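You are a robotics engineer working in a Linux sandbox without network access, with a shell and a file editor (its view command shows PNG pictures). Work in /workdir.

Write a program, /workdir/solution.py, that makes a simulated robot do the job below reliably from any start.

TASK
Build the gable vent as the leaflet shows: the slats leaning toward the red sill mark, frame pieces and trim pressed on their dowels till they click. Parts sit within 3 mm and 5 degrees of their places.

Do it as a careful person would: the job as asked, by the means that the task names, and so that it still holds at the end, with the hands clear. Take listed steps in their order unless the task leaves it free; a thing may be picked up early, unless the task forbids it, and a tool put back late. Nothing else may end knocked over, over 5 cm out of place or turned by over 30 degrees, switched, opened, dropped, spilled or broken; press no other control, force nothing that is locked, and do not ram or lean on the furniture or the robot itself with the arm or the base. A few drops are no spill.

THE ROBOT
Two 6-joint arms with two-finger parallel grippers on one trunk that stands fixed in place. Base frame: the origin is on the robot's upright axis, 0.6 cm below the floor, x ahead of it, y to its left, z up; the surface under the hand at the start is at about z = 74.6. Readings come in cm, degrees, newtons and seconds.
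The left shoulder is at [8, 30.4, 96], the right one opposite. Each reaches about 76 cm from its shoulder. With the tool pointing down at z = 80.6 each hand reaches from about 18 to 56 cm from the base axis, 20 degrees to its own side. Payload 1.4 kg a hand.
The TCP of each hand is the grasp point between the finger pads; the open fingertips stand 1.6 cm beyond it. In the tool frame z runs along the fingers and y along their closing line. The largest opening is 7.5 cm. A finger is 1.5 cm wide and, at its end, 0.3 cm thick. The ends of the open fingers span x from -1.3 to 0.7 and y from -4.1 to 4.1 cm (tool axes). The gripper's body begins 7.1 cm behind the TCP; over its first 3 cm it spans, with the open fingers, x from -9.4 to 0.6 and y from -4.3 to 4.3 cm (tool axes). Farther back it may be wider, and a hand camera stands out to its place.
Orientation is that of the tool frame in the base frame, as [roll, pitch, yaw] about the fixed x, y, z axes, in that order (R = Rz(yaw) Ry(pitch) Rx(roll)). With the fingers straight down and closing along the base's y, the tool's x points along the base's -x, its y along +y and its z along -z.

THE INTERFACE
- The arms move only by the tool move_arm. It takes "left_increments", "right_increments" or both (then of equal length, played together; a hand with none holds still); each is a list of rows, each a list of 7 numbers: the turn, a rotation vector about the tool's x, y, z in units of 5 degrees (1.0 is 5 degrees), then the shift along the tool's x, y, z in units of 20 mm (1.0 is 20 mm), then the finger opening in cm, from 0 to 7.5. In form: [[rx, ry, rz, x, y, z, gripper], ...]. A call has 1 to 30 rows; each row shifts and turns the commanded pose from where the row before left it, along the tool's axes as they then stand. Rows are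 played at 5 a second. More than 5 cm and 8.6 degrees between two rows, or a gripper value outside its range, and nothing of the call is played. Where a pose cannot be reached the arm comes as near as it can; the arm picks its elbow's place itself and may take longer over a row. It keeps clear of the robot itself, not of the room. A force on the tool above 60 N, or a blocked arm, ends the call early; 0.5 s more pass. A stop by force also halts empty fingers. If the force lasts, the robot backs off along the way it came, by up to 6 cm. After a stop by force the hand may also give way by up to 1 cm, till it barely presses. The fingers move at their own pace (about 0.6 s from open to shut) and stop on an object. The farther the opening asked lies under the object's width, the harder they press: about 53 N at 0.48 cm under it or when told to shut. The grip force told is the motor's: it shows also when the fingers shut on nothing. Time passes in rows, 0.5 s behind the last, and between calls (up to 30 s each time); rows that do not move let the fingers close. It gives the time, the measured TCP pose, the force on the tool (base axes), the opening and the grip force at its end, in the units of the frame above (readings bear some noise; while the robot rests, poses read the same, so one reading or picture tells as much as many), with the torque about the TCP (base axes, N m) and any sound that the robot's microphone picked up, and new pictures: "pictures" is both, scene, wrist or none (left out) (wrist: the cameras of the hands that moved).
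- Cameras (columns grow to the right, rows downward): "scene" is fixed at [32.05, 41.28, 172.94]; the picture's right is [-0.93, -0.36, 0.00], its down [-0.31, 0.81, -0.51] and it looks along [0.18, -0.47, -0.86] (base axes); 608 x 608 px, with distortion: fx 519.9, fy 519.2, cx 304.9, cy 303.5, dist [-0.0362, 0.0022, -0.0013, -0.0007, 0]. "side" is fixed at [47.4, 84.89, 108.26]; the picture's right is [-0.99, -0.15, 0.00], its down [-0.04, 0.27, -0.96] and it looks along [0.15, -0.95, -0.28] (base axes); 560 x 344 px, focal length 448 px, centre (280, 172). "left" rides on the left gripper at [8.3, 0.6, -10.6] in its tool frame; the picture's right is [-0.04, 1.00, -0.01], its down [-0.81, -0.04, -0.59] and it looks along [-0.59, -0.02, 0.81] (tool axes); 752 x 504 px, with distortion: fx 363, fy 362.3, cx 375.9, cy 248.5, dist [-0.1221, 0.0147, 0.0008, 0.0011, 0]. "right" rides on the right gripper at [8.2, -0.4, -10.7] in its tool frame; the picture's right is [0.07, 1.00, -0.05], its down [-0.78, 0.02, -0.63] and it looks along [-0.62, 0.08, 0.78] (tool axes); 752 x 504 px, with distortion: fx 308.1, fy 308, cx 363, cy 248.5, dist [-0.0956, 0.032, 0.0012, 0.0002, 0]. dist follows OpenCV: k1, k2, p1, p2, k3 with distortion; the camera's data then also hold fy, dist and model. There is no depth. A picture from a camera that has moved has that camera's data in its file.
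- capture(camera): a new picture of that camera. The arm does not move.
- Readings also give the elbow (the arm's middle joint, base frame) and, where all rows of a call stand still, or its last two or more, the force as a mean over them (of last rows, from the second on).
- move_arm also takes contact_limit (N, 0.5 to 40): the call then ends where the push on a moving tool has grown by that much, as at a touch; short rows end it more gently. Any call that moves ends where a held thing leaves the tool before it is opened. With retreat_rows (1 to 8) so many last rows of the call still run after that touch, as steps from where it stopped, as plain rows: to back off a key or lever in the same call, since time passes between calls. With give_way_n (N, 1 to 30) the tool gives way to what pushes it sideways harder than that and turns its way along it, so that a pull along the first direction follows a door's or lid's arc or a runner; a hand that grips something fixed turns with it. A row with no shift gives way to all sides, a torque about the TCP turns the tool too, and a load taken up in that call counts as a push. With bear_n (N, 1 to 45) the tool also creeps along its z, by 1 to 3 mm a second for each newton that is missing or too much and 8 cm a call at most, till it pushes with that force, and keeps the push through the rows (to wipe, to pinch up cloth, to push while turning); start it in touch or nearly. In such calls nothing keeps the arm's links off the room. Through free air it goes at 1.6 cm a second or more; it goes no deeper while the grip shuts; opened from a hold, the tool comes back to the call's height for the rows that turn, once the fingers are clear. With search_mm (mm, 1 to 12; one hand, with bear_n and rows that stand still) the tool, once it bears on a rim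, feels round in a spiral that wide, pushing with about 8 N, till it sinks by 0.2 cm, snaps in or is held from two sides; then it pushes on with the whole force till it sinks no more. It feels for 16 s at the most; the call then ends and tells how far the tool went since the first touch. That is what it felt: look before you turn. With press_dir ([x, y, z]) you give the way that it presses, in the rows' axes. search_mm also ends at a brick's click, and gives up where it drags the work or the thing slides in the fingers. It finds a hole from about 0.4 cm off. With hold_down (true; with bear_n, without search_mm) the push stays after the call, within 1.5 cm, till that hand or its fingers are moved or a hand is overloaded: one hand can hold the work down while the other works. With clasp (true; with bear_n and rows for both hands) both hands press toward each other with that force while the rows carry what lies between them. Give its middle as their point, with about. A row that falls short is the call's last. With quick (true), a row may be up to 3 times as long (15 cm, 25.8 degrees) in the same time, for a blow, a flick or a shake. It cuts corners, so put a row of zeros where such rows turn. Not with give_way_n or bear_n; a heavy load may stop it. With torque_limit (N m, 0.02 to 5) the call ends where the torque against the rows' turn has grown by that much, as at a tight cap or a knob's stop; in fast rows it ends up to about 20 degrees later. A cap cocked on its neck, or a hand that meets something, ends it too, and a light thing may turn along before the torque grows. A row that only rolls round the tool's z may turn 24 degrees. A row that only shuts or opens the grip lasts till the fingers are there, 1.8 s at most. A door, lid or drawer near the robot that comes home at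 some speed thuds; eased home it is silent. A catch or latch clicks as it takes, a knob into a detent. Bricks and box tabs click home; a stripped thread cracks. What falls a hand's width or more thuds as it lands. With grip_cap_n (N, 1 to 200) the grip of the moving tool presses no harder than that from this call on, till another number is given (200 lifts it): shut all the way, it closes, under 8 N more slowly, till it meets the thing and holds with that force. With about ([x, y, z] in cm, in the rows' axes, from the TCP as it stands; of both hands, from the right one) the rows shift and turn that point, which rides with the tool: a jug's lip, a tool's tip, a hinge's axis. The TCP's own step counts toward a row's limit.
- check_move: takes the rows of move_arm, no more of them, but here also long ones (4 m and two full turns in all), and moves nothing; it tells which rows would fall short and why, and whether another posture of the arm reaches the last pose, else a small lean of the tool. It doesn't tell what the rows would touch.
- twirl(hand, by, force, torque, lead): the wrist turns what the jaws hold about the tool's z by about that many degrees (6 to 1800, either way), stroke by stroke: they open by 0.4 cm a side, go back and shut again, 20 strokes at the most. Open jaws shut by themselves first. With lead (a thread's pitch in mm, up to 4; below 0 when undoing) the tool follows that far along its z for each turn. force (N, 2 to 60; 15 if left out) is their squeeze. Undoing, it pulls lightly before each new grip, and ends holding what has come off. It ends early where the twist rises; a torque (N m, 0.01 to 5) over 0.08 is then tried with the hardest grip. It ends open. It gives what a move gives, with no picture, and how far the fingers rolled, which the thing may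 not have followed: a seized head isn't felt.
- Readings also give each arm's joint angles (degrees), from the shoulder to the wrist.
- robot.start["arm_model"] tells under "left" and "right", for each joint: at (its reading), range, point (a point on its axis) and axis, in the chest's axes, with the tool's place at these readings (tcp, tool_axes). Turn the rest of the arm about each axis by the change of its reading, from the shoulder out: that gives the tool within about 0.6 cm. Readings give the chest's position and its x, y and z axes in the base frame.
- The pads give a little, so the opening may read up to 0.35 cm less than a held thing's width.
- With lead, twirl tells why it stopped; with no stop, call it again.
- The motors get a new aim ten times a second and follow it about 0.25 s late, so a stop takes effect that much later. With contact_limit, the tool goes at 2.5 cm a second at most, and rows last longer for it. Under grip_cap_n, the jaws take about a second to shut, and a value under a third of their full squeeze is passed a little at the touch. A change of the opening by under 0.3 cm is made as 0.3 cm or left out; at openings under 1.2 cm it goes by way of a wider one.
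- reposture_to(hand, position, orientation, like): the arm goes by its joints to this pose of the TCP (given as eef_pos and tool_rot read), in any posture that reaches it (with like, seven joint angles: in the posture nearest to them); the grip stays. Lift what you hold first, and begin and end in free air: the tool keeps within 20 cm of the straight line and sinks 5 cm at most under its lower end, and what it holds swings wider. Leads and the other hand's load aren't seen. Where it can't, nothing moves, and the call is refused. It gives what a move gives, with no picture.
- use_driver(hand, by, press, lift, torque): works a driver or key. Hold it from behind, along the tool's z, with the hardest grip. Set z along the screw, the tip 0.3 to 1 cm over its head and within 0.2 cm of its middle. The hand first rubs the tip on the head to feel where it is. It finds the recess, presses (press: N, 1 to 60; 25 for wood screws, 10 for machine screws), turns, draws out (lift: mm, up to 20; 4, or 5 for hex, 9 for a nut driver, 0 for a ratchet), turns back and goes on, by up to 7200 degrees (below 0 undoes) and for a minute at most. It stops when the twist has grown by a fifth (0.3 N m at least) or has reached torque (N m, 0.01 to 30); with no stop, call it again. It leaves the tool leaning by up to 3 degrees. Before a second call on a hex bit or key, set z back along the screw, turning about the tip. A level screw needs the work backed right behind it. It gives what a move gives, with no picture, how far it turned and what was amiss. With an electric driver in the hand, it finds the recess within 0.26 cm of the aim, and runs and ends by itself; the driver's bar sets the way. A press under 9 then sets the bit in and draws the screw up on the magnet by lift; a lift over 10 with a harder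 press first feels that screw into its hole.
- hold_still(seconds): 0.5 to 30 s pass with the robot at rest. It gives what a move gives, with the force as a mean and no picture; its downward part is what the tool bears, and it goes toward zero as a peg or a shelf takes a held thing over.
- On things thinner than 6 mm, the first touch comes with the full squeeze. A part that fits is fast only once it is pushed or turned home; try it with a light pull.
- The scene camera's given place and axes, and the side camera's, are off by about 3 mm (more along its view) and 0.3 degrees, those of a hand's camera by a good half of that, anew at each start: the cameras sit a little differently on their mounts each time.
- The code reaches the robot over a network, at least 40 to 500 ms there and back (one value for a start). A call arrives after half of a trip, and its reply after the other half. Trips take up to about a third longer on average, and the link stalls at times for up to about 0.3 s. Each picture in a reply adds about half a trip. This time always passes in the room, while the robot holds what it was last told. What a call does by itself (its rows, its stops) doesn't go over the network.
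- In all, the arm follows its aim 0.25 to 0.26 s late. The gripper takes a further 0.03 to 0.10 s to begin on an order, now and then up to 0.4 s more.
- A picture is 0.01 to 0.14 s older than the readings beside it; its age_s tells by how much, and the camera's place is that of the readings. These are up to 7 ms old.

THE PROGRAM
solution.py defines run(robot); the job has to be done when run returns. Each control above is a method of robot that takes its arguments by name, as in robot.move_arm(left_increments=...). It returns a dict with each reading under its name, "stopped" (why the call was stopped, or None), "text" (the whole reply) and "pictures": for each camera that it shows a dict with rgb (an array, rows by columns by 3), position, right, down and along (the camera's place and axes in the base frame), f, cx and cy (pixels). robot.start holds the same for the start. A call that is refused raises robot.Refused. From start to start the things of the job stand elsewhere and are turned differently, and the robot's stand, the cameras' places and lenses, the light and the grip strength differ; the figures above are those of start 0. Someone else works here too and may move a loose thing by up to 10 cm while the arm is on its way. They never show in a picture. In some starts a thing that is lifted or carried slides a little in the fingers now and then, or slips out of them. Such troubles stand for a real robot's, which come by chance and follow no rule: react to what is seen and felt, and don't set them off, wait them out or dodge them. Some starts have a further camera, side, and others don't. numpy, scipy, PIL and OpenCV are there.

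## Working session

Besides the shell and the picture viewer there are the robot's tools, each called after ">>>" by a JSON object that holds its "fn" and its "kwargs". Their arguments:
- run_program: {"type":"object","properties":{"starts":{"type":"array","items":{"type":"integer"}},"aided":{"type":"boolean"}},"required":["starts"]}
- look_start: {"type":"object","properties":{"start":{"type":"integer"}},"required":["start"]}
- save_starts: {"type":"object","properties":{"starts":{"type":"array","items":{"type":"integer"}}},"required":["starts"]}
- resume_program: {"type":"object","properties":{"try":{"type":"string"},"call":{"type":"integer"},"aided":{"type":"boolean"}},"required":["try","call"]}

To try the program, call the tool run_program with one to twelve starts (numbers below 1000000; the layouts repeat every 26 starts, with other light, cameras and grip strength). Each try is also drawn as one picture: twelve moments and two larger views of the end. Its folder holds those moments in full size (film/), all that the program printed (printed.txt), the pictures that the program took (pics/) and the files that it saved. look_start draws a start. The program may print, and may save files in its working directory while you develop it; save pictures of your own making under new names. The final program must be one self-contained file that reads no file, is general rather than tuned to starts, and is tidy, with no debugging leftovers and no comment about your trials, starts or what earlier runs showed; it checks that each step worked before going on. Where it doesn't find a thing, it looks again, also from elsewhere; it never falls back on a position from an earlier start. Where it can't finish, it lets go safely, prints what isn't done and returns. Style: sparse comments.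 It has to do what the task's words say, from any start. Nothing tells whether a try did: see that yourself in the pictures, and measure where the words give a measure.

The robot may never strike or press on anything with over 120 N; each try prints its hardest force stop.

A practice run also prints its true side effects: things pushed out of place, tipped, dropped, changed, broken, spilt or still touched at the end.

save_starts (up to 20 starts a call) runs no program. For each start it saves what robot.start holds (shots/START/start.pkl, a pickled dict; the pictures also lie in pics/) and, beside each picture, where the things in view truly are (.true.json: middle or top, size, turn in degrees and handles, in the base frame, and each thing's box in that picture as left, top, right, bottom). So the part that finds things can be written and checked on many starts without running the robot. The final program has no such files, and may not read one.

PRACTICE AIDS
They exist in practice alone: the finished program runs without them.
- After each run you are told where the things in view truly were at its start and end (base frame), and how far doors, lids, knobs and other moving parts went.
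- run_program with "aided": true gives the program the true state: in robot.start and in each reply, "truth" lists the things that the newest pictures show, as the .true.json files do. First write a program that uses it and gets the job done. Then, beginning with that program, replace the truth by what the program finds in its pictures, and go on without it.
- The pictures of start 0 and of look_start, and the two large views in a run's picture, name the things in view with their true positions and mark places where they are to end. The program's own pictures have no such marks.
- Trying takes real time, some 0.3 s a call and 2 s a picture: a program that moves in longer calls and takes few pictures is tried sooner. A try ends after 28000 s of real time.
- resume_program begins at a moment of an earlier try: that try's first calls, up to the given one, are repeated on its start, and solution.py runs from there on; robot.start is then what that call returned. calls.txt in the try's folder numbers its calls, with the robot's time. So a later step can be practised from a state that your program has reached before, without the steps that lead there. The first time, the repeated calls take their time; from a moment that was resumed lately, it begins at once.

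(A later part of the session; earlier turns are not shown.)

```bash
cd /workdir && cat src/f_finding.py src/h_motion.py
```

```text
# ---------------------------------------------------------------- finding what has no place yet

WORK_AREA = np.array([(15, -75), (81, 75)])
BEARINGS = 24
FLAT = ("frame", "board")
HALF_TURNS = np.array([np.eye(4), *(turn(axis, 180) for axis in "zxy")])


class Clues:
    """A picture's straight edges, and coarse maps of where an edge has a material on one side."""

    def __init__(self, view):
        self.view, self.material, self.layers, self.unexplained = view, None, None, np.ones_like(view.blocked)
        colour = view.rgb * view.gain @ OPPONENT.T
        colour = np.dstack([np.sqrt(colour[..., 0]) * 16, 128 + colour[..., 1:] * 4e4 / view.light[..., None]])
        finder = cv2.createLineSegmentDetector(cv2.LSD_REFINE_STD, 0.6)
        found = [finder.detect(layer)[0] for layer in cv2.split(np.clip(colour, 0, 255).astype(np.uint8))]
        ends = np.vstack([np.zeros((0, 2, 2)), *(f.reshape(-1, 2, 2) for f in found if f is not None)])
        self.ends = ends[(norm(ends[:, 1] - ends[:, 0]) > 22) & view.free(ends.mean(1))]
        a = np.radians(np.arange(BEARINGS) * 360 / BEARINGS)
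        self.ways, self.edges = np.c_[np.cos(a), np.sin(a)].astype(np.float32), []
        gx, gy = (cv2.resize(np.float32(g), None, fx=0.5, fy=0.5, interpolation=cv2.INTER_AREA) for g in view.slopes)
        xx, xy, yy = ((u * v).sum(-1) for u, v in ((gx, gx), (gx, gy), (gy, gy)))
        for c, s in self.ways[:BEARINGS // 2]:
            across = abs(c * c * xx + 2 * c * s * xy + s * s * yy)
            clear = np.maximum(np.sqrt(across) - 2.5 * np.sqrt(abs(xx + yy - across)) - 1.2 * view.grain, 0)
            self.edges.append(np.uint8(255 * clear / (clear + 0.01 * view.light[::2, ::2])))

    def map(self, material):
        if material != self.material:
            like, layers = np.float32(likeness(material, np.float32(self.view.rgb * self.view.gain))), []
            for way, edges in zip(self.ways, 2 * self.edges):
                inner, outer = (cv2.warpAffine(like, np.c_[2 * np.eye(2), 0.5 + step * way], edges.shape[::-1],
                                               flags=cv2.WARP_INVERSE_MAP | cv2.INTER_LINEAR) for step in (2.5, -4))
                # Lines that are printed on the leaflet have white on both sides.
                layer = cv2.dilate(np.uint8(edges * inner * (1 - 0.7 * outer * (material == "white"))), np.ones((3, 3)))
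                layers.append(cv2.blur(layer, (3, 3)))
            self.material, self.layers = material, np.array(layers)
        return self.layers

    def explain(self, things):
        self.unexplained[:] = 1
        for thing in things:
            for uv in self.view.project(outline(self.view, thing, [t for t in things if t is not thing], 2)[0]):
                cv2.circle(self.unexplained, np.rint(uv).astype(int).tolist(), 3, 0, -1)

    def support(self, material, uv, inward):
        u, v = np.moveaxis(np.clip(uv, 0, self.view.size - 1).astype(int), -1, 0)
        bearing = np.rint(heading(inward) * BEARINGS / 360).astype(int) % BEARINGS
        return self.map(material)[bearing, v // 2, u // 2] * self.unexplained[v, u] / 255

    def rays(self, material):
        """Rays to both ends of the edges that no known thing explains; seen from above, the material is on their right."""
        view, ends = self.view, np.vstack([self.ends, self.ends[:, ::-1]])
        run = ends[:, 1] - ends[:, 0]
        spots = ends[:, :1] + np.linspace(0.1, 0.9, 9)[:, None] * run[:, None]
        like = view.likeness(material, spots + 2.5 * unit(run[:, None, ::-1] * (-1, 1))).mean(1)
        return view.rays(ends[(like > 0.5) & (lookup(self.unexplained, spots).mean(1) > 0.4)])


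def at_height(view, rays, height):
    return view.eye + rays * ((height - view.eye[2]) / np.minimum(rays[..., 2], -0.05))[..., None]


def along_edges(ends, length, step):
    """Poses with y along each edge, at every place where a longer edge of this length could have its middle."""
    run, middle = ends[:, 1] - ends[:, 0], ends.mean(1)
    inside = ((middle[:, :2] > WORK_AREA[0]) & (middle[:, :2] < WORK_AREA[1])).all(1)
    shifts = np.arange(-30, 31) * step
    i, k = np.nonzero((inside & (norm(run) > length / 4))[:, None] & (abs(shifts) < (length - norm(run)[:, None]) / 2 + step))
    poses, y = shift(middle[i] + unit(run[i]) * shifts[k, None]), unit(run[i])
    x = unit(np.cross(y, Z))
    poses[:, :3, :3] = np.stack([x, y, np.cross(x, y)], -1)
    return poses


class Finder:
    def __init__(self, world, views):
        self.world, self.views, self.clues = world, views, [Clues(view) for view in views]

    def level_guesses(self, material, half, heights, attitudes):
        poses = []
        for clues in self.clues:
            rays = clues.rays(material)
            for attitude, height in itertools.product(attitudes, heights):
                w, l, h = abs(attitude[:3, :3] @ half)
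                edges = along_edges(at_height(clues.view, rays, self.world.table + height + 2 * h), 2 * l, 0.6)
                poses.append(edges @ shift((w, 0, -h)) @ attitude)
        return np.concatenate(poses)

    def slanted_guesses(self, material, half):
        heights = self.world.table + grid(*[np.arange(0, 12, 0.4)] * 2)
        lines, merits = [], []

        def merit_of(ends):
            run, merit, seen = ends[:, :, 1] - ends[:, :, 0], 0, 0.5
            for other in (c for c in self.clues if c is not clues):
                uv = other.view.project(ends[:, :, :1] + np.linspace(0.1, 0.9, 5)[:, None] * run[:, :, None])
                side, free = (uv[:, :, -1:] - uv[:, :, :1])[..., ::-1] * (-1, 1), other.view.free(uv)
                merit = merit + np.maximum(*((other.support(material, uv, k * side) * free).mean(-1) for k in (-1, 1)))
                seen = seen + free.mean(-1)
            return merit / seen * np.sqrt(norm(run)) * (norm(run) < 2 * half[1] + 0.5) * (abs(unit(run)[..., 2]) < 0.75)

        for clues in self.clues:
            ends = at_height(clues.view, clues.rays(material)[:, None], heights)
            merit = in_batches(merit_of, ends, 20)
            best = np.argsort(-merit, 1)[:, :3]
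            lines += list(np.take_along_axis(ends, best[..., None, None], 1).reshape(-1, 2, 3))
            merits += list(np.take_along_axis(merit, best, 1).ravel())
        edges = along_edges(np.reshape(lines, (-1, 2, 3))[np.argsort(merits)[-150:]], 2 * half[1], 0.8)
        rolls = turn("y", np.arange(0, 360, 15))[:, None] @ shift(half * [(1, 0, -1), (-1, 0, -1)])
        poses = (edges[:, None] @ rolls.reshape(-1, 4, 4)).reshape(-1, 4, 4)
        return poses[poses[:, 2, 3] - abs(poses[:, 2, :3]) @ half > self.world.table - 0.5][-80000:]

    def rank(self, material, half, poses, things):
        """Orders poses of a box by how well the pictures bear it out."""
        def colour_match(some):
            core, like, seen = apply(some, grid((-0.6, 0.6), (-0.85, -0.3, 0.3, 0.85), [0]) * half), 0, 0.3
            for view in self.views:
                uv = view.project(core)
                like, seen = like + (view.likeness(material, uv) * view.free(uv)).mean(1), seen + view.free(uv).mean(1)
            for thing in things:
                like = like * (box_distance(apply(inv(thing.pose), core), thing.shape.boxes[:1]).min(1) > -0.1)
            return like / seen

        def edge_match(some):
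            met, total = 0, 60
            for clues, k, (s, t) in itertools.product(self.clues, range(3), grid((-1, 1), (-1, 1))):
                view, (along, u, v) = clues.view, np.roll(np.eye(3), -k, 0) * [[1], [s], [t]]
                count = int(half[k] / 1.2) + 1
                spots = (u + v + (np.arange(count)[:, None] * 2 + 1 - count) / count * along) * half
                uv = view.project(apply(some, np.vstack([spots, (u + v - along) * half, (u + v + along) * half, 0 * Z])))
                run = uv[:, -2] - uv[:, -3]
                inward = run[:, ::-1] * (-1, 1)
                inward *= np.sign((inward * (uv[:, -1] - uv[:, 0])).sum(1, keepdims=True))
                eye = apply(inv(some), view.eye[None])[:, 0] - spots[0]
                weight = (np.maximum(eye @ u, eye @ v) > 0) * np.minimum(norm(run), 300) ** 0.7 / count
                weight = view.free(uv[:, :-3]) * weight[:, None]
                met = met + (weight * clues.support(material, uv[:, :-3], inward[:, None])).sum(1)
                total = total + weight.sum(1)
            return met / total

        like = in_batches(colour_match, poses, 5000)
        index = np.argsort(-like)[:min((like > 0.2).sum(), 40000)]
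        return poses[index[np.argsort(-in_batches(edge_match, poses[index], 5000) * np.sqrt(like[index]))]]

    def guesses(self, kind, slanted):
        """Distinct likely poses, the best first."""
        world, shape = self.world, self.world.shapes[kind]
        material, half, top, things = shape.material, shape.half, 0, [b.at(b.pose) for b in world.known()]
        for clues in self.clues:
            clues.explain(things)
        if kind == "frame":
            material, half, top = "screen", np.array([*WINDOW, 0.01]) * world.size, shape.half[2]
        if kind in FLAT:
            poses = self.level_guesses(material, half, [2 * top], turn("z", (0, 90)))
        elif slanted:
            poses = self.slanted_guesses(material, half)
        else:
            poses = self.level_guesses(material, half, (0, 2 * BOARD[2] * world.size), turn("y", (0, 90)))
        poses = self.rank(material, half, poses, things) @ shift(-top * Z)
        for distance in [0.9] * 3 + [6] * 7:
            if len(poses):
                yield poses[0]
                off = abs(apply(inv(poses[0]) @ poses, CORNERS * half)) - half
                poses = poses[abs(off).max((1, 2)) > distance]

    def judge(self, thing, looseness, **options):
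        """Fits a guess; gives the evidence for it, its grade from 0 to 1, and the thing."""
        world, others = self.world, [b.at(b.pose) for b in self.world.known()]
        size_error = 0.6 * norm(world.belief.root(world.rows[:1])[0])
        errors = (0.05, 0.05, 1.5, 0.4, 0.4, 0.03, size_error) if thing.kind in FLAT else (2, 2, 1.5, 0.3, 0.3, 0.25)
        fit = Fit(self.views, [thing], others, looseness * np.diag(errors), **options)
        thing, grade = Thing(thing.kind, thing.shape.scaled(1 + fit.growth), fit.pose), fit.quality
        for material, points, enough in thing.shape.patches:
            points = apply(thing.pose, points * thing.shape.half)
            like = np.concatenate([v.likeness(material, v.project(points))[v.sees(points, others)] for v in self.views])
            grade *= min((like.sum() + enough) / (len(like) + 1.5) / enough, 1)
        inner = apply(thing.pose, np.vstack([thing.shape.hull * (k, 0.95, k) for k in (1, 0.3)]))
        overlap = -world.clearance(inner[None], 0, others)[0, 1:].min(initial=inner[:, 2].min() - world.table)
        grade *= ramp(overlap, 0.75, 0.25)
        return (grade - 0.3) * fit.count, grade, thing

    def best_way_round(self, kinds, thing):
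        options, upright = [], 0.3 if self.world.edge is None else 0.08  # parts are laid out upright, but fall any way
        for kind in kinds:
            shape = thing.shape if kind == thing.kind else self.world.shapes[kind]
            for pose in thing.pose @ (HALF_TURNS[:2] if kind in FLAT else HALF_TURNS[::len(shape.flips)]):
                evidence, grade, turned = self.judge(Thing(kind, shape, pose), 0.6, draws=400, spacing=4)
                options.append((evidence + upright * abs(evidence) * pose[2, 2], grade, turned))
        return max(options, key=lambda o: o[0])[1:]

    def find(self, kinds, least, slanted=False):
        """Gives places to the missing bodies of these kinds, which share one outline; tells whether it found any."""
        world, found = self.world, False
        while missing := [b for b in world.bodies if b.kind in kinds and b.local is None]:
            poses = [p for odd in {False, slanted} for p in self.guesses(kinds[0], odd)]
            if world.edge is not None and world.frame.local is not None:
                poses += [world.seat_pose(seat) for seat in leaflet() if seat.kind in kinds]
            options = [self.judge(missing[0].at(pose), 1, draws=600, spacing=9) for pose in poses]
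            options = sorted(options, key=lambda o: -o[1] * np.sqrt(max(o[0], 1)))[:2]
            options = [self.best_way_round({b.kind for b in missing}, thing) for _, _, thing in options]
            grade, thing = max(options, key=lambda o: o[0], default=(0, None))
            if grade < least:
                break
            body, found = next(b for b in missing if b.kind == thing.kind), True
            world.correct((world.size * (thing.shape.half[1] / body.shape.half[1] - 1), 0))
            body.put(max(thing.pose @ body.shape.flips, key=lambda T: T[2, 2]), 1, 0.7 if len(self.views) == 1 else 0.15)
            body.grade = grade
            body.right_way_up = max(body.pose[2, 2], 0)
            if body.kind in FLAT:
                world.lay_flat(body)
        return found

    def table_edge(self):
        """The table's near edge: its inward normal and its distance from the robot."""
        angle, distance = grid(np.radians(np.arange(-25, 25, 0.3)), np.arange(12, 42, 0.3)).T
        lines = np.c_[np.cos(angle), np.sin(angle), distance]
        inland = np.min([lines @ (*b.middle[:2], -1) for b in self.world.known(*self.world.parts)], 0)
        lines = lines[inland >= min(10, inland.max())]
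        normals = lines[:, None] * (1, 1, 0)
        points = normals * lines[:, None, 2:] + np.cross(Z, normals) * np.arange(-60, 61, 4)[:, None] + self.world.table * Z
        met, total = 0, 15
        for clues in self.clues:
            uv = clues.view.project(points)
            free = clues.view.free(uv)
            met = met + (clues.support("any", uv, np.gradient(uv, axis=1)[..., ::-1] * (-1, 1)) * free).sum(1)
            total = total + free.sum(1)
        return lines[np.argmax(met / total)]


# ---------------------------------------------------------------- moving and looking


class Mishap(Exception):
    """A step didn't go as planned; `place` is where to look."""

    def __init__(self, what, place=None):
        super().__init__(what)
        self.place = place


class Halt(Mishap):
    """The robot ended a move early."""


class Rig:
    def __init__(self, robot):
        self.robot, self.world = robot, World(robot.start)
        self.planner, self.arms = Planner(self.world), self.world.arms
        self.reply, self.clicked = robot.start, False

    def take(self, reply):
        self.reply = reply
        self.clicked |= any(sound in str(reply.get("heard")) for sound in ("snap", "click"))
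        for side, arm in self.arms.items():
            arm.q, arm.width = inverse(side, read_pose(reply, side)), reply[side + "_width"]
            arm.visit(arm.q)

    def play(self, arm, aims, rest=1, **options):
        """Sends the arm's aim through these postures, one row each unless a step is too long for that."""
        aims = [arm.aim, *(np.clip(aim, JOINT_LOW, JOINT_HIGH) for aim in aims)]
        aims = np.vstack([arm.aim, *(joint_steps(arm.side, a, b, 4.8, 8.4) for a, b in zip(aims, aims[1:])),
                          *[aims[-1]] * rest])
        poses = forward(arm.side, aims)
        steps = between(np.eye(4), inv(poses[:-1]) @ poses[1:]) / (5, 5, 5, 2, 2, 2)
        rows = np.c_[steps.round(7), np.full(len(steps), arm.opening)].tolist()
        for k in range(0, len(rows), 30):
            self.take(self.robot.move_arm(**{arm.side + "_increments": rows[k:k + 30]}, **options))
            arm.aim = aims[:k + 31][-1]
            trouble = self.reply["stopped"] or next((v for k, v in self.reply.items() if "out of reach" in k), None)
            if trouble:
                arm.aim, arm.goal, arm.droop = arm.q, arm.q, np.zeros(6)
            for hand in self.arms.values():
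                if hand.held and hand.width < hand.clasp / 2:
                    part, hand.held = hand.held, None
                    part.forget()
                    raise Mishap(f"the {part.kind} slipped out of the fingers", hand.pose[:3, 3])
            if trouble:
                raise Halt(f"the {arm.side} arm was stopped: {trouble}", arm.pose[:3, 3])

    def follow(self, arm, path):
        """Moves through free air, and learns from where the joints come to rest."""
        arm.unsettle(False)
        self.play(arm, arm.lead(np.array(path), arm.q))
        arm.droop = np.clip(arm.droop + 0.6 * np.clip(path[-1] - arm.q, -2, 2), -2.5, 2.5)

    def push(self, arm, tools, forces, point):
        """Goes through poses while exerting these forces at a point, which is given in tool axes."""
        path = arm.solve(np.array(tools))
        gives = [arm.give(q, force, apply(forward(arm.side, q), point)) for q, force in zip(path + arm.errors[0], forces)]
        arm.unsettle(True)
        self.play(arm, arm.lead(path, arm.goal) + gives)

    def travel(self, arm, goal):
        width = arm.width if arm.held else max(arm.width, arm.opening)
        stops, safe = self.planner.route(arm, goal, width)
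        other = self.world.other(arm)
        if not safe and not other.held and abs(other.q - other.rest).max() > 5:
            self.go_through(other, self.planner.route(other, other.rest, other.width)[0])
            stops, safe = self.planner.route(arm, goal, width)
        if not safe:
            raise Mishap(f"no free way for the {arm.side} arm")
        self.go_through(arm, stops)

    def go_through(self, arm, stops):
        path = []
        for a, b in zip([arm.q, *stops], stops):
            if abs(b - a).max() > 0.3 or b is stops[-1]:
                near = b + (a - b) * min(0.5, 2.5 / (abs(b - a).max() + 1e-9))
                path += [*joint_steps(arm.side, a, near, 3.2, 7), (near + b) / 2, b]
        self.follow(arm, path)
        aim = arm.q + arm.lag + arm.weight(arm.q)
        if abs(aim - arm.aim).max() > 2.2:  # the robot has changed its commanded pose, as it does after falling short
            arm.aim, arm.goal, arm.droop = aim, arm.q, np.zeros(6)
            self.follow(arm, path[-1:])

    def glide(self, arm, tool, cm=1.0):
        path = arm.solve(line(arm.pose, tool, cm, 4))
        if slack(path).min() < min(-1, slack(arm.q) - 1):
            raise Mishap(f"out of the {arm.side} arm's reach")
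        self.follow(arm, path)

    def settle(self, arm, tool, tolerance, points=((0, 0, TIP),), loose=np.zeros(3), tries=6):
        """Corrects till the points, in tool axes, are where they should be; along `loose` it matters less."""
        droop = arm.droop
        for k in range(tries + 1):
            off = apply(arm.pose, points) - apply(tool, points)
            error = norm(off - 0.6 * np.outer(off @ loose, loose)).max()
            blocked = k >= min(3, tries) and norm(off).max() > 0.45
            if blocked or k == tries > 3 and error > 2 * tolerance:
                arm.droop = droop
            if blocked or error < tolerance or k == tries:
                return error
            self.glide(arm, tool)

    def grip(self, arm, opening):
        arm.opening = float(np.clip(opening, 0, WIDEST))
        self.play(arm, [], 2)

    def look(self, *cameras, focus=None):
        self.take(self.robot.hold_still(seconds=0.5))
        views = [self.world.view(name, self.robot.capture(camera=name)["pictures"][name]) for name in cameras]
        self.world.study(views, focus)
        return views

    def park(self, *arms):
        for arm in arms or self.arms.values():
            if arm.held:
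                self.travel(arm, arm.solve(shift(8 * Z) @ self.planner.resting_place(arm)))
            elif abs(arm.q - arm.rest).max() > 5:
                self.travel(arm, arm.rest)

    def watch(self, arm, points, normals, headroom, seen=0, postures=()):
        q, better = self.planner.viewpoint(arm, points, normals, headroom, seen, postures)
        stops, safe = ([], False) if q is None else self.planner.route(arm, q, WIDEST)
        if not safe:
            return seen
        arm.opening = WIDEST
        with contextlib.suppress(Halt):
            self.go_through(arm, stops)
        return better
```

```bash
cd /workdir && cat src/b_shapes.py dev.py hook.py t_r2.py pk.py; ./lb 036 74 200 | tail -40
```

```text
# ---------------------------------------------------------------- the kit, at its nominal size

FRAME, WINDOW, WINDOW_DEPTH = (10.99, 14.0, 0.555), (6.95, 10.61), 0.82
SILL_MARK = (2.335, 12.845, 13.81)
JAMB, RAIL, SLAT = (1.12, 12.625, 2.325), (0.928, 6.854, 2.325), (0.36, 7.36, 2.5)
LONG_TRIM, SHORT_TRIM, BEAD = (1.86, 13.56, 0.725), (1.86, 6.395, 0.725), (0.37, 0.25)
BOARD, SIGN = (12.61, 14.95, 0.374), (4.62, 0.24, 1.95)
JAMB_DOWEL, RAIL_DOWEL, JAMB_INSET = (8.32, 9.37), (4.21, 11.71), 0.288
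DOWEL_RADIUS, DOWEL_HEIGHT, DOWEL_CHAMFER, HOLE_RADIUS = 0.35, 1.0, 0.12, 0.384
SLOT_PITCH, SLOT_DEPTH, SLOT_HALF, SLOT_FLARE, LEAN = 4.024, 0.58, 0.503, 0.178, 35.0
KIT = {"frame": 1, "board": 2, "left jamb": 1, "right jamb": 1, "rail": 2, "slat": 5, "long trim": 2, "short trim": 2}
CORNERS = grid((-1, 1), (-1, 1), (-1, 1))


class Shape:
    """The boxes that a thing fills and the edges that it shows. x runs across it, y along it, z up."""

    def __init__(self, material, half, flips=""):
        self.material, self.half = material, np.array(half, float)
        self.flips = np.array([np.eye(4)] + [turn(axis, 180) for axis in flips])
        self.boxes, self.dowels, self.holes, self.samples = [], [], [], []
        # Which material shows where, in units of half, and what share of it is enough.
        self.patches = [(material, grid((-0.7, 0, 0.7), np.linspace(-0.92, 0.92, 9), (-0.6, 0.6)), 0.85)]

    def edge(self, a, b, face=(0, 0, 0), other_face=(0, 0, 0), weight=1.0):
        a, b = np.array(a, float), np.array(b, float)
        length = norm(b - a)
        n = max(1, int(length / 0.25))
        self.samples.append([[*(a + t * (b - a)), *((b - a) / n), *face, *other_face, weight, min(t, 1 - t) * length]
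                             for t in (np.arange(n) + 0.5) / n])

    def box(self, centre, half, skip=lambda middle: False, coloured=True):
        centre, half = np.array(centre, float), np.array(half, float)
        self.boxes.append([centre, half])
        for k, s, t in itertools.product(range(3), (-1, 1), (-1, 1)):
            along, u, v = np.roll(np.eye(3), -k, 0)
            middle = s * u + t * v
            if not skip(middle):
                ends = (centre + (middle + end * along) * half for end in (-1, 1))
                self.edge(*ends, -s * u * coloured, -t * v * coloured)

    def hole(self, centre):
        self.holes.append(centre)
        self.samples.append([[*(centre + HOLE_RADIUS * out), *(np.cross(Z, out) * 0.2), *out, 0, 0, 0, 2.5, 0.08]
                             for out in turn("z", range(0, 360, 30))[:, :3, 0]])

    def finish(self):
        s, self.lines = np.vstack(self.samples), np.concatenate([[k] * len(run) for k, run in enumerate(self.samples)])
        self.points, self.steps, self.faces = s[:, :3], s[:, 3:6], s[:, 6:12].reshape(-1, 2, 3)
        self.weights, self.room = s[:, 12], s[:, 13]
        self.boxes = np.array(self.boxes)
        self.dowels, self.holes = (np.reshape(p, (-1, 3)) for p in (self.dowels, self.holes))
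        a = np.radians(np.arange(0, 360, 15))
        rings = [(DOWEL_RADIUS, 0), (DOWEL_RADIUS, DOWEL_HEIGHT - 2 * DOWEL_CHAMFER),
                 (DOWEL_RADIUS - DOWEL_CHAMFER, DOWEL_HEIGHT)]
        self.dowel_rings = np.array([np.c_[r * np.cos(a), r * np.sin(a), 0 * a + z] for r, z in rings])
        pin = np.array([DOWEL_RADIUS, DOWEL_RADIUS, DOWEL_HEIGHT / 2])
        self.solids = np.array([*self.boxes, *([p + pin * Z, pin] for p in self.dowels)])
        skin = grid(*(np.linspace(-1, 1, int(h / 0.7) + 2) for h in self.half))
        self.hull = np.vstack([skin[(abs(skin) == 1).sum(1) > 1] * self.half, self.dowels + DOWEL_HEIGHT * Z])
        return self

    def scaled(self, size):
        shape = copy.copy(self)
        for name in ("half", "points", "steps", "room", "boxes", "dowels", "holes", "dowel_rings", "solids", "hull"):
            setattr(shape, name, getattr(self, name) * size)
        return shape


def frame_shape():
    (w, l, t), (ww, wl), (mark, inner, outer) = FRAME, WINDOW, SILL_MARK
    s = Shape("pine", FRAME)
    s.box((0, 0, 0), FRAME)
    s.boxes = [[(0, 0, -WINDOW_DEPTH / 2), (ww, wl, t - WINDOW_DEPTH / 2)]]
    for k in (-1, 1):
        s.boxes += [[(k * (w + ww) / 2, 0, 0), ((w - ww) / 2, l, t)], [(0, k * (l + wl) / 2, 0), (ww, (l - wl) / 2, t)]]
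        for a, b, out in (((k * ww, -wl), (k * ww, wl), k * X), ((-ww, k * wl), (ww, k * wl), k * Y)):
            s.edge((*a, t), (*b, t), out)
            s.edge((*a, t - WINDOW_DEPTH), (*b, t - WINDOW_DEPTH), weight=0.3)
        s.dowels += [(k * x, j * y, t) for x, y in (JAMB_DOWEL, RAIL_DOWEL) for j in (-1, 1)]
        s.edge((k * mark, -inner, t), (k * mark, -outer, t), k * X, weight=2)
    s.edge((-mark, -inner, t), (mark, -inner, t), Y, weight=2)
    s.patches = [("screen", grid(np.linspace(-0.8, 0.8, 4) * ww, np.linspace(-0.85, 0.85, 6) * wl, [0]) / FRAME, 0.7),
                 ("red", grid(np.linspace(-0.9, 0.9, 12) * mark, [-(inner + outer) / 2], [t]) / FRAME, 0.4)]
    return s.finish()


def jamb_shape(inward):
    t, l, h = JAMB
    s = Shape("pine", JAMB)
    s.box((0, 0, 0), JAMB, skip=lambda m: m[0] == inward and m[2] != 0)
    x, floor, slope, back = inward * t, inward * (t - SLOT_DEPTH), np.tan(np.radians(LEAN)), -inward * X
    top, bottom = [-l], [-l]
    for y in SLOT_PITCH * np.arange(-2, 3):
        for k in (-1, 1):
            wall = y + k * SLOT_HALF
            top.append(wall - h * slope + k * SLOT_FLARE)
            bottom.append(wall + h * slope)
            s.edge((x, bottom[-1], -h), (x, wall - (h - 0.8) * slope, h - 0.8), k * Y)
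            s.edge((x, top[-1], h), (floor, top[-1], h), k * Y)
        s.edge((floor, top[-2], h), (floor, top[-1], h), back)
    for ends, z in ((top + [l], h), (bottom + [l], -h)):
        for a, b in zip(ends[::2], ends[1::2]):
            s.edge((x, a, z), (x, b, z), back, -np.sign(z) * Z)
    for k in (-1, 1):
        s.dowels.append((-inward * JAMB_INSET, k * JAMB_DOWEL[1], h))
        s.hole((-inward * JAMB_INSET, k * JAMB_DOWEL[1], -h))
    return s.finish()


def rail_shape():
    s = Shape("pine", RAIL, "z")
    s.box((0, 0, 0), RAIL)
    for k in (-1, 1):
        s.dowels.append((0, k * RAIL_DOWEL[0], RAIL[2]))
        s.hole((0, k * RAIL_DOWEL[0], -RAIL[2]))
    return s.finish()


def slat_shape():
    s = Shape("cedar", SLAT, "zxy")
    s.box((0, 0, 0), SLAT)
    return s.finish()


def trim_shape(half, hole):
    (w, l, h), inner, bead = half, half[0] - BEAD[0], BEAD[1]
    s = Shape("white", half, "z")
    s.box((0, 0, -bead / 2), (w, l, h - bead / 2), skip=lambda m: m[2] == 1)
    for k in (-1, 1):
        s.boxes.append([(k * (w + inner) / 2, 0, h - bead / 2), ((w - inner) / 2, l, bead / 2)])
        s.edge((k * w, -l, h), (k * w, l, h), -k * X, -Z)
        s.edge((-inner, k * l, h - bead), (inner, k * l, h - bead), -k * Y, -Z)
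    for z, k in itertools.product((-h, h - bead), (-1, 1)):
        s.hole((0, k * hole, z))
    return s.finish()


def board_shape():
    s = Shape("green", BOARD)
    s.box((0, 0, 0), BOARD)
    s.box((0, BOARD[1] - SIGN[1], BOARD[2] + SIGN[2]), SIGN, coloured=False)
    s.patches = [("green", grid(*[np.linspace(-0.93, 0.93, 9)] * 2, [1]), 0.3)]
    return s.finish()


SHAPES = {"frame": frame_shape(), "board": board_shape(), "left jamb": jamb_shape(1), "right jamb": jamb_shape(-1),
          "rail": rail_shape(), "slat": slat_shape(), "long trim": trim_shape(LONG_TRIM, JAMB_DOWEL[1]),
          "short trim": trim_shape(SHORT_TRIM, RAIL_DOWEL[0])}


class Seat:
    """A part's place on the frame, whose sill is at -y."""

    def __init__(self, name, kind, place, attitude=np.eye(4)):
        self.name, self.kind, self.place, self.attitude, self.part = name, kind, np.array(place), attitude, None

    def local(self, size):
        return shift(self.place * size) @ self.attitude


def leaflet():
    low, high = FRAME[2] + JAMB[2], FRAME[2] + 2 * JAMB[2] + LONG_TRIM[2]
    across, sides, ends = turn("z", 90), (("left", -1), ("right", 1)), (("head", 1), ("sill", -1))
    return [*(Seat(f"{n} jamb", f"{n} jamb", (k * (JAMB_DOWEL[0] - JAMB_INSET), 0, low)) for n, k in sides),
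            *(Seat(f"{n} rail", "rail", (0, k * RAIL_DOWEL[1], low), across) for n, k in ends),
            *(Seat(f"slat {k + 3}", "slat", (0, k * SLOT_PITCH, low), turn("x", LEAN) @ across) for k in range(2, -3, -1)),
            *(Seat(f"{n} trim", "long trim", (k * JAMB_DOWEL[0], 0, high)) for n, k in sides),
            *(Seat(f"{n} trim", "short trim", (0, k * RAIL_DOWEL[1], high), across) for n, k in ends)]


class Thing:
    def __init__(self, kind, shape, pose):
        self.kind, self.shape, self.pose = kind, shape, pose

    @property
    def middle(self):
        return self.pose[:3, 3]

    def at(self, pose):
        return Thing(self.kind, self.shape, pose)


def box_distance(points, solids):
    out = abs(points[..., None, :] - solids[:, 0]) - solids[:, 1]
    return (norm(np.maximum(out, 0)) + np.minimum(out.max(-1), 0)).min(-1)


import pickle,time,os
np.set_printoptions(precision=2,suppress=True,linewidth=200)
REC=open('rec.pkl','wb');LOG=open('log.txt','w');DEPTH_=[0];CALLS=[0];T0=time.time()
import builtins
def log(*a): builtins.print(f'{CALLS[0]:3d}'+' '*DEPTH_[0],*a,file=LOG,flush=True)
def brief(a):
    if isinstance(a,Arm): return a.side[0].upper()
    if isinstance(a,Body): return f'{a.kind}@{np.round(a.middle).astype(int) if a.local is not None else None}'
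    if isinstance(a,Seat): return '>'+a.name
    if isinstance(a,Grasp): return f'G({a.arm.side[0]} c{a.cost:.1f} {a.x.round(1)})'
    if isinstance(a,(float,np.floating)): return f'{a:.2f}'
    if isinstance(a,(bool,np.bool_,str)): return str(a)
    if isinstance(a,tuple): return ' '.join(map(brief,a))
    return ''
def trace(cls,*names):
    for n in names:
        if not hasattr(cls,n): continue
        def w(self,*a,_f=getattr(cls,n),_n=n,**k):
            if cls is not Planner: log(_n,brief(a))
            DEPTH_[0]+=1;t=time.process_time()
            try: r=_f(self,*a,**k)
            except Mishap as e:
                if not hasattr(e,'told'): log('MISHAP',e);e.told=1
                raise
            finally: DEPTH_[0]-=1
            if cls is Planner: log(_n,brief(a),'->',brief(r),f'{time.process_time()-t:.1f}s')
            return r
        setattr(cls,n,w)
_gi=Grasp.__init__
def gi(self,arm,handle,x,cost): _gi(self,arm,handle,x,cost);self.x=x
Grasp.__init__=gi
def overlay(v,things):
    im=v.rgb[...,::-1].copy();cv2.drawContours(im,cv2.findContours(v.blocked,1,1)[0],-1,(120,0,0),1)
    for t in things:
        col={'left jamb':(255,0,0),'right jamb':(0,0,255),'rail':(255,0,255),'slat':(0,255,0),'frame':(255,255,0),'board':(0,255,255)}.get(t.kind,(255,100,0))
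        for p in v.project(outline(v,t,[o for o in things if o is not t],6)[0]): cv2.circle(im,tuple(np.rint(p*16).astype(int).tolist()),9,col,-1,cv2.LINE_AA,4)
    return im
_st=World.study;os.makedirs('ov',exist_ok=True)
def st(self,views,focus=None):
    l0=focus and focus.local;_st(self,views,focus)
    for v in views:
        n=v.arm.side[0] if v.arm else 's'
        log('see',n,' '.join(f'{b.kind[:2].upper() if b is focus else b.kind[:2]}{q*100:.0f}/{c:.0f}' for b,(q,c) in ((b,(agreement(m),m[0,1])) for b,m in v.met.items()) if c>100 or q<.45 and c>30 or b is focus or b.kind=='frame'),between(np.eye(4),inv(l0)@focus.local) if focus and v is views[-1] else '')
        cv2.imwrite(f'ov/{CALLS[0]:03d}{n}.jpg',overlay(v,[b.at(b.pose) for b in self.known()]))
World.study=st
class Spy:
    def __init__(s,robot): s.r=robot;s.start=robot.start;s.Refused=robot.Refused;s.truth=robot.start.get('truth');s.keys=set(robot.start)|{'left_mean force','right_mean force'}
    def __getattr__(s,n):
        if n[0]=='_': raise AttributeError(n)
        def f(**k):
            r=getattr(s.r,n)(**k);CALLS[0]+=1
            pickle.dump((CALLS[0],n,k,{a:b for a,b in r.items() if a!='pictures'}),REC);REC.flush()
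            if n=='capture': s.truth=r.get('truth')
            for key in r:
                if key not in s.keys and key not in('taken','stops so far') and 'allow a turn' not in key or key=='stopped' and r[key]: log('!!',key,':',str(r[key])[:200])
            return r
        return f
trace(Planner,'frame_grasp')
trace(Job,*[n for n in vars(Job) if n[0]!='_' and n not in('withdraw','slide','feed','poise','touch','let_go','check','occupant','persist','build','secure','insert','oversee')])
trace(Surveyor,'survey','take_stock')
def report(w):
    import sys;sys.path.insert(0,'/workdir');import dv,tr
    T,sz=dv.from_truth(tr.truth(int(os.getcwd().split('start')[-1])%26));o='';ft=[x for x in T if x.kind=='frame'][0];off=w.frame.middle-ft.middle
    for b in w.bodies:
        if b.local is None: o+=f' [{b.kind} NONE]';continue
        x=min((x for x in T if x.kind==b.kind),key=lambda x:norm(x.middle-b.middle),default=b)
        d=norm(x.middle+off-b.middle);a=min(apart(b.pose@f,x.pose)[1] for f in b.shape.flips)
        o+=f' {b.kind[:2]}{b.grade*100:.0f}'+(f'({d:.1f},{a:.0f}/{getattr(x,"tilt",0):.0f})' if d>.7 or abs(a-getattr(x,"tilt",0))>4 else '')
    return f'sz{w.size-sz:+.3f} off{off} edge{w.edge}'+o
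def true_of(job,kind,near):
    N={'screened back frame':'frame','cedar slat':'slat','frame rail':'rail'}
    T=[t for t in job.robot.truth or [] if N.get(t['name'],t['name'])==kind]
    t=min(T,key=lambda t:norm(np.array(t['centre'])-near),default=None)
    return t and (t['centre'],t['yaw'],t['tilt'])
def checkpoint(job,name):
    r,job.robot=job.robot,None;pickle.dump(job,open(f'ck_{CALLS[0]}.pkl','wb'));job.robot=r;log('CHECKPOINT',name)
class _P(pickle.Pickler):
    def persistent_id(s,o):
        if isinstance(o,type) and globals().get(o.__name__) is o and o.__module__==Job.__module__: return o.__name__
class _U(pickle.Unpickler):
    def persistent_load(s,n): return globals()[n]
def checkpoint(job,name,*extra):
    r,job.robot=job.robot,None;_P(open(f'ck_{CALLS[0]}.pkl','wb')).dump((job,*extra));job.robot=r;log('CHECKPOINT',name)
def restore(robot,f):
    job,*extra=_U(open(f,'rb')).load();job.robot=Spy(robot);return (job,*extra)
_se=Rig.settle
def se(self,*a,**k):
    c=CALLS[0];e=_se(self,*a,**k);log(f'settle {e:.2f}/{a[2]} in {CALLS[0]-c}');return e
Rig.settle=se
_he=Fitting.heights
def he(self):
    import sys;log('offs' if sys._getframe(1).f_code.co_name=='insert' else 'felt',*self.offsets());return _he(self)
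Fitting.heights=he
def guarded(f):
    def g(robot):
        try: f(robot)
        except Exception:
            import traceback;log('CRASH',traceback.format_exc()[-700:])
    return g
_fi=Job.persist
def fi(self,*a):
    if self.world.edge is not None: checkpoint(self,a[0].name)
    _fi(self,*a)
    if a: log('truth',true_of(self,a[0].kind,a[0].part.middle),true_of(self,'frame',0))
Job.persist=fi
_bf=Job.bring_frame
def bf(self):
    if not hasattr(self,'rep'): self.rep=1;log(report(self.world));checkpoint(self,'surveyed')
    _bf(self);f=self.world.frame;log('FRAME',f'{f.middle[0]:.0f},{f.middle[1]:.0f},{heading(f.pose[:2,0]):.0f}')
Job.bring_frame=bf
_sg=Planner.seating
def sg(self,*a):
    import sys;r=_sg(self,*a)
    if sys._getframe(1).f_code.co_name=='get_ready' or r[0]>NO: log(f'seating {r[0]:.1f} rel {r[2]}')
    return r
Planner.seating=sg
_tr=World.trace
def tr_(self,v,b,*a):
    l=b.local;r=_tr(self,v,b,*a);log('TRACE',r,between(np.eye(4),inv(l)@b.local));return r
World.trace=tr_
_fd=Finder.find
def fd(self,*a):
    k=self.world.known();r=_fd(self,*a)
    if self.world.edge is not None:
        for b in self.world.known(*k): log('found',brief(b),f'{b.grade:.2f}',b.pose[2,:3])
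    return r
Finder.find=fd
def print(*a):
    if not isinstance(a[0],Mishap): log('PRINT',*a)
_run=run
@guarded
def run(robot):
    _run(Spy(robot));import resource;log(f'END {time.time()-T0:.0f}s {time.process_time():.0f}cpu MB',resource.getrusage(0).ru_maxrss//1024)
_gt=Rig.go_through
def gt(self,arm,stops):
    _f=self.follow;n=[0]
    def f(a,p):
        _f(a,p);n[0]+=1;d=a.q+a.lag+a.weight(a.q)-a.aim
        if abs(d).max()>1.6: log('adrift',n[0],d,a.q.round())
    self.follow=f
    try: _gt(self,arm,stops)
    finally: del self.follow
Rig.go_through=gt
import zlib,io
os.makedirs('st',exist_ok=True);_IN=[0]
def dumper(cls,n):
    f=getattr(cls,n)
    def w(self,*a,**k):
        if not _IN[0]:
            for arm in self.arms.values(): arm.lens.rgb=arm.lens.light=arm.lens.slopes=None
            r,p,self.robot,self.reply=self.robot,self.reply,None,None;b=io.BytesIO();_P(b).dump((self,n,a));self.robot,self.reply=r,p
            open(f'st/{CALLS[0]:04d}.z','wb').write(zlib.compress(b.getvalue(),1))
        _IN[0]+=1
        try: return f(self,*a,**k)
        finally: _IN[0]-=1
    setattr(cls,n,w)
dumper(Job,'check');dumper(Surveyor,'confirm')
@guarded
def run(robot):
    f,n=open('/workdir/resume.txt').read().split()
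    job,=restore(robot,f);job.planner=Planner(job.world)
    for seat in [s for s in job.seats if not s.part][:int(n)]: job.persist(seat)
    job.park();log('END')
# first-grasp costs on surveyed states
from ck import *
def first(s):
    for d in sorted(glob.glob(f'runs/0*_start{s}'))[::-1]:
        fs=glob.glob(d+'/ck_*.pkl')
        if fs: return min(fs,key=lambda f:int(f.split('ck_')[1][:-4]))
def sim(s):
    f=first(s)
    try: job=U(open(f,'rb')).load()[0]
    except Exception as e: return f'{s} {f} {e}'
    w=job.world;w.correct((0,0));P=job.planner=lib.Planner(w);o=f'{s}:'
    way=P.frame_way(job.seats,.5)
    if len(way): w.frame.local=way[-1]
    t=time.process_time()
    for seat in job.seats:
        G=[(g.cost,i,p) for i,p in enumerate(w.known()) if p.kind==seat.kind and not p.fixed and (g:=P.first_grasp(p,seat))]
        if not G: o+=' NONE';continue
        c,_,p=min(G);o+=f' {seat.kind[:2]}{c:.0f}';p.put(w.seat_pose(seat),.1,.1,w.frame);p.fixed=True
    return o+f' {time.process_time()-t:.0f}s'
if __name__=='__main__':
    import multiprocessing as mp
    for r in mp.Pool(2).imap(sim,sys.argv[1:]): print(r,flush=True)
== 036_start74 40:su<l6ff(36,-1,-11)<l3...!. 143:rija<l5
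  152 the right jamb slipped out of the fingers |f(36,-1,-11)<l5...p! 233:hera<r4...p! 294:sira<r18<l9...p! 375:sl5<r3... 429:sl4<r3.. 470:sl3<r3.. 515:sl2<r3.. 556:sl1<r6.. 596:letr<l4..p! 642:ritr<l5.!. 681:hetr<r4..p! 733:sitr<r14t
  752 the short trim isn't where it should be |Tff(40,17,-35)....!. BUILT END831
```

```bash
cd /workdir && awk '$1>=733 && $1<=756' runs/036_start74/log.txt | cut -c1-260; cat src/d_arm.py | sed -n 1,238p | grep -n "PAD\|HAND_SKIN\|def hand_points\|FINGERTIPS" ; ls runs/036_start74/ov | awk -F'[a-z]' '$1>=733 && $1<=756'
```

```text
733  see l lo83/131 fr61/39 bo76/122 SH79/122 
733  see r SH0/0 [-0.03  0.02  0.14  0.02  0.02  0.01]
733 truth ([38.6, 11.2, 81.1], 169.0, 0) ([36.1, -0.8, 75.3], -11.0, 0)
733 CHECKPOINT sill trim
733 fill >sill trim
733  fetch >sill trim
733   close_on short trim@[ 59 -39  75] G(r c14.0 [-0.3  1.5 12.3  0.4  1.1 17.5 -0.3])
738    see r bo58/171 SH86/111 
738    see s bo64/114 fr66/51 SH76/30 [ 0.12 -0.09  0.25 -0.02 -0.02  0.01]
739    settle 0.06/0.13 in 0
740    settle 0.15/0.15 in 0
741   lift R G(r c14.0 [-0.3  1.5 12.3  0.4  1.1 17.5 -0.3])
743  get_ready R >sill trim
746   see r bo36/94 SH75/94 
746   see s bo10/106 fr65/52 SH67/23 [  4.55   0.28 -11.78  -0.3    0.3   -0.03]
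746   seating 41.5 rel 0.0
746  mount R >sill trim
746   seating 41.5 rel 0.0
751   see l ra3/71 lo5/61 lo8/43 sl1/32 bo8/78 SH27/77 
751   see r lo3/109 sl5/80 sl2/75 sh5/69 sl0/57 lo5/50 sl2/45 fr1/15 bo2/174 SH32/79 [0. 0. 0. 0. 0. 0.]
751   TRACE False [0. 0. 0. 0. 0. 0.]
751   back_out R 
751    felt [-0.79  0.68  4.94] [-1.01  0.67  5.06]
752   MISHAP the short trim isn't where it should be
752 survey 
756  see s fr5/81 lo9/61 lo8/55 ra1/31 sh10/31 bo1/121 bo1/74 
88:FINGERTIPS = grid((FINGER[0, 1], FINGER_FRONT), (-FINGER[0, 2], FINGER[0, 2]), [TIP])
130:HAND_SKIN = hand_skin()
131:PAD = np.array([(x, 0, z) for z in np.arange(TIP, -2, -0.8) for x in np.arange(FINGER_FRONT, z - 2.2, -0.6)])
134:def hand_points(tool, width):
135:    return apply(tool, HAND_SKIN[:, :3] + np.multiply.outer(width, HAND_SKIN[:, 4:] * Y) / 2)
733l.jpg
733r.jpg
738r.jpg
738s.jpg
746r.jpg
746s.jpg
751l.jpg
751r.jpg
756s.jpg
```

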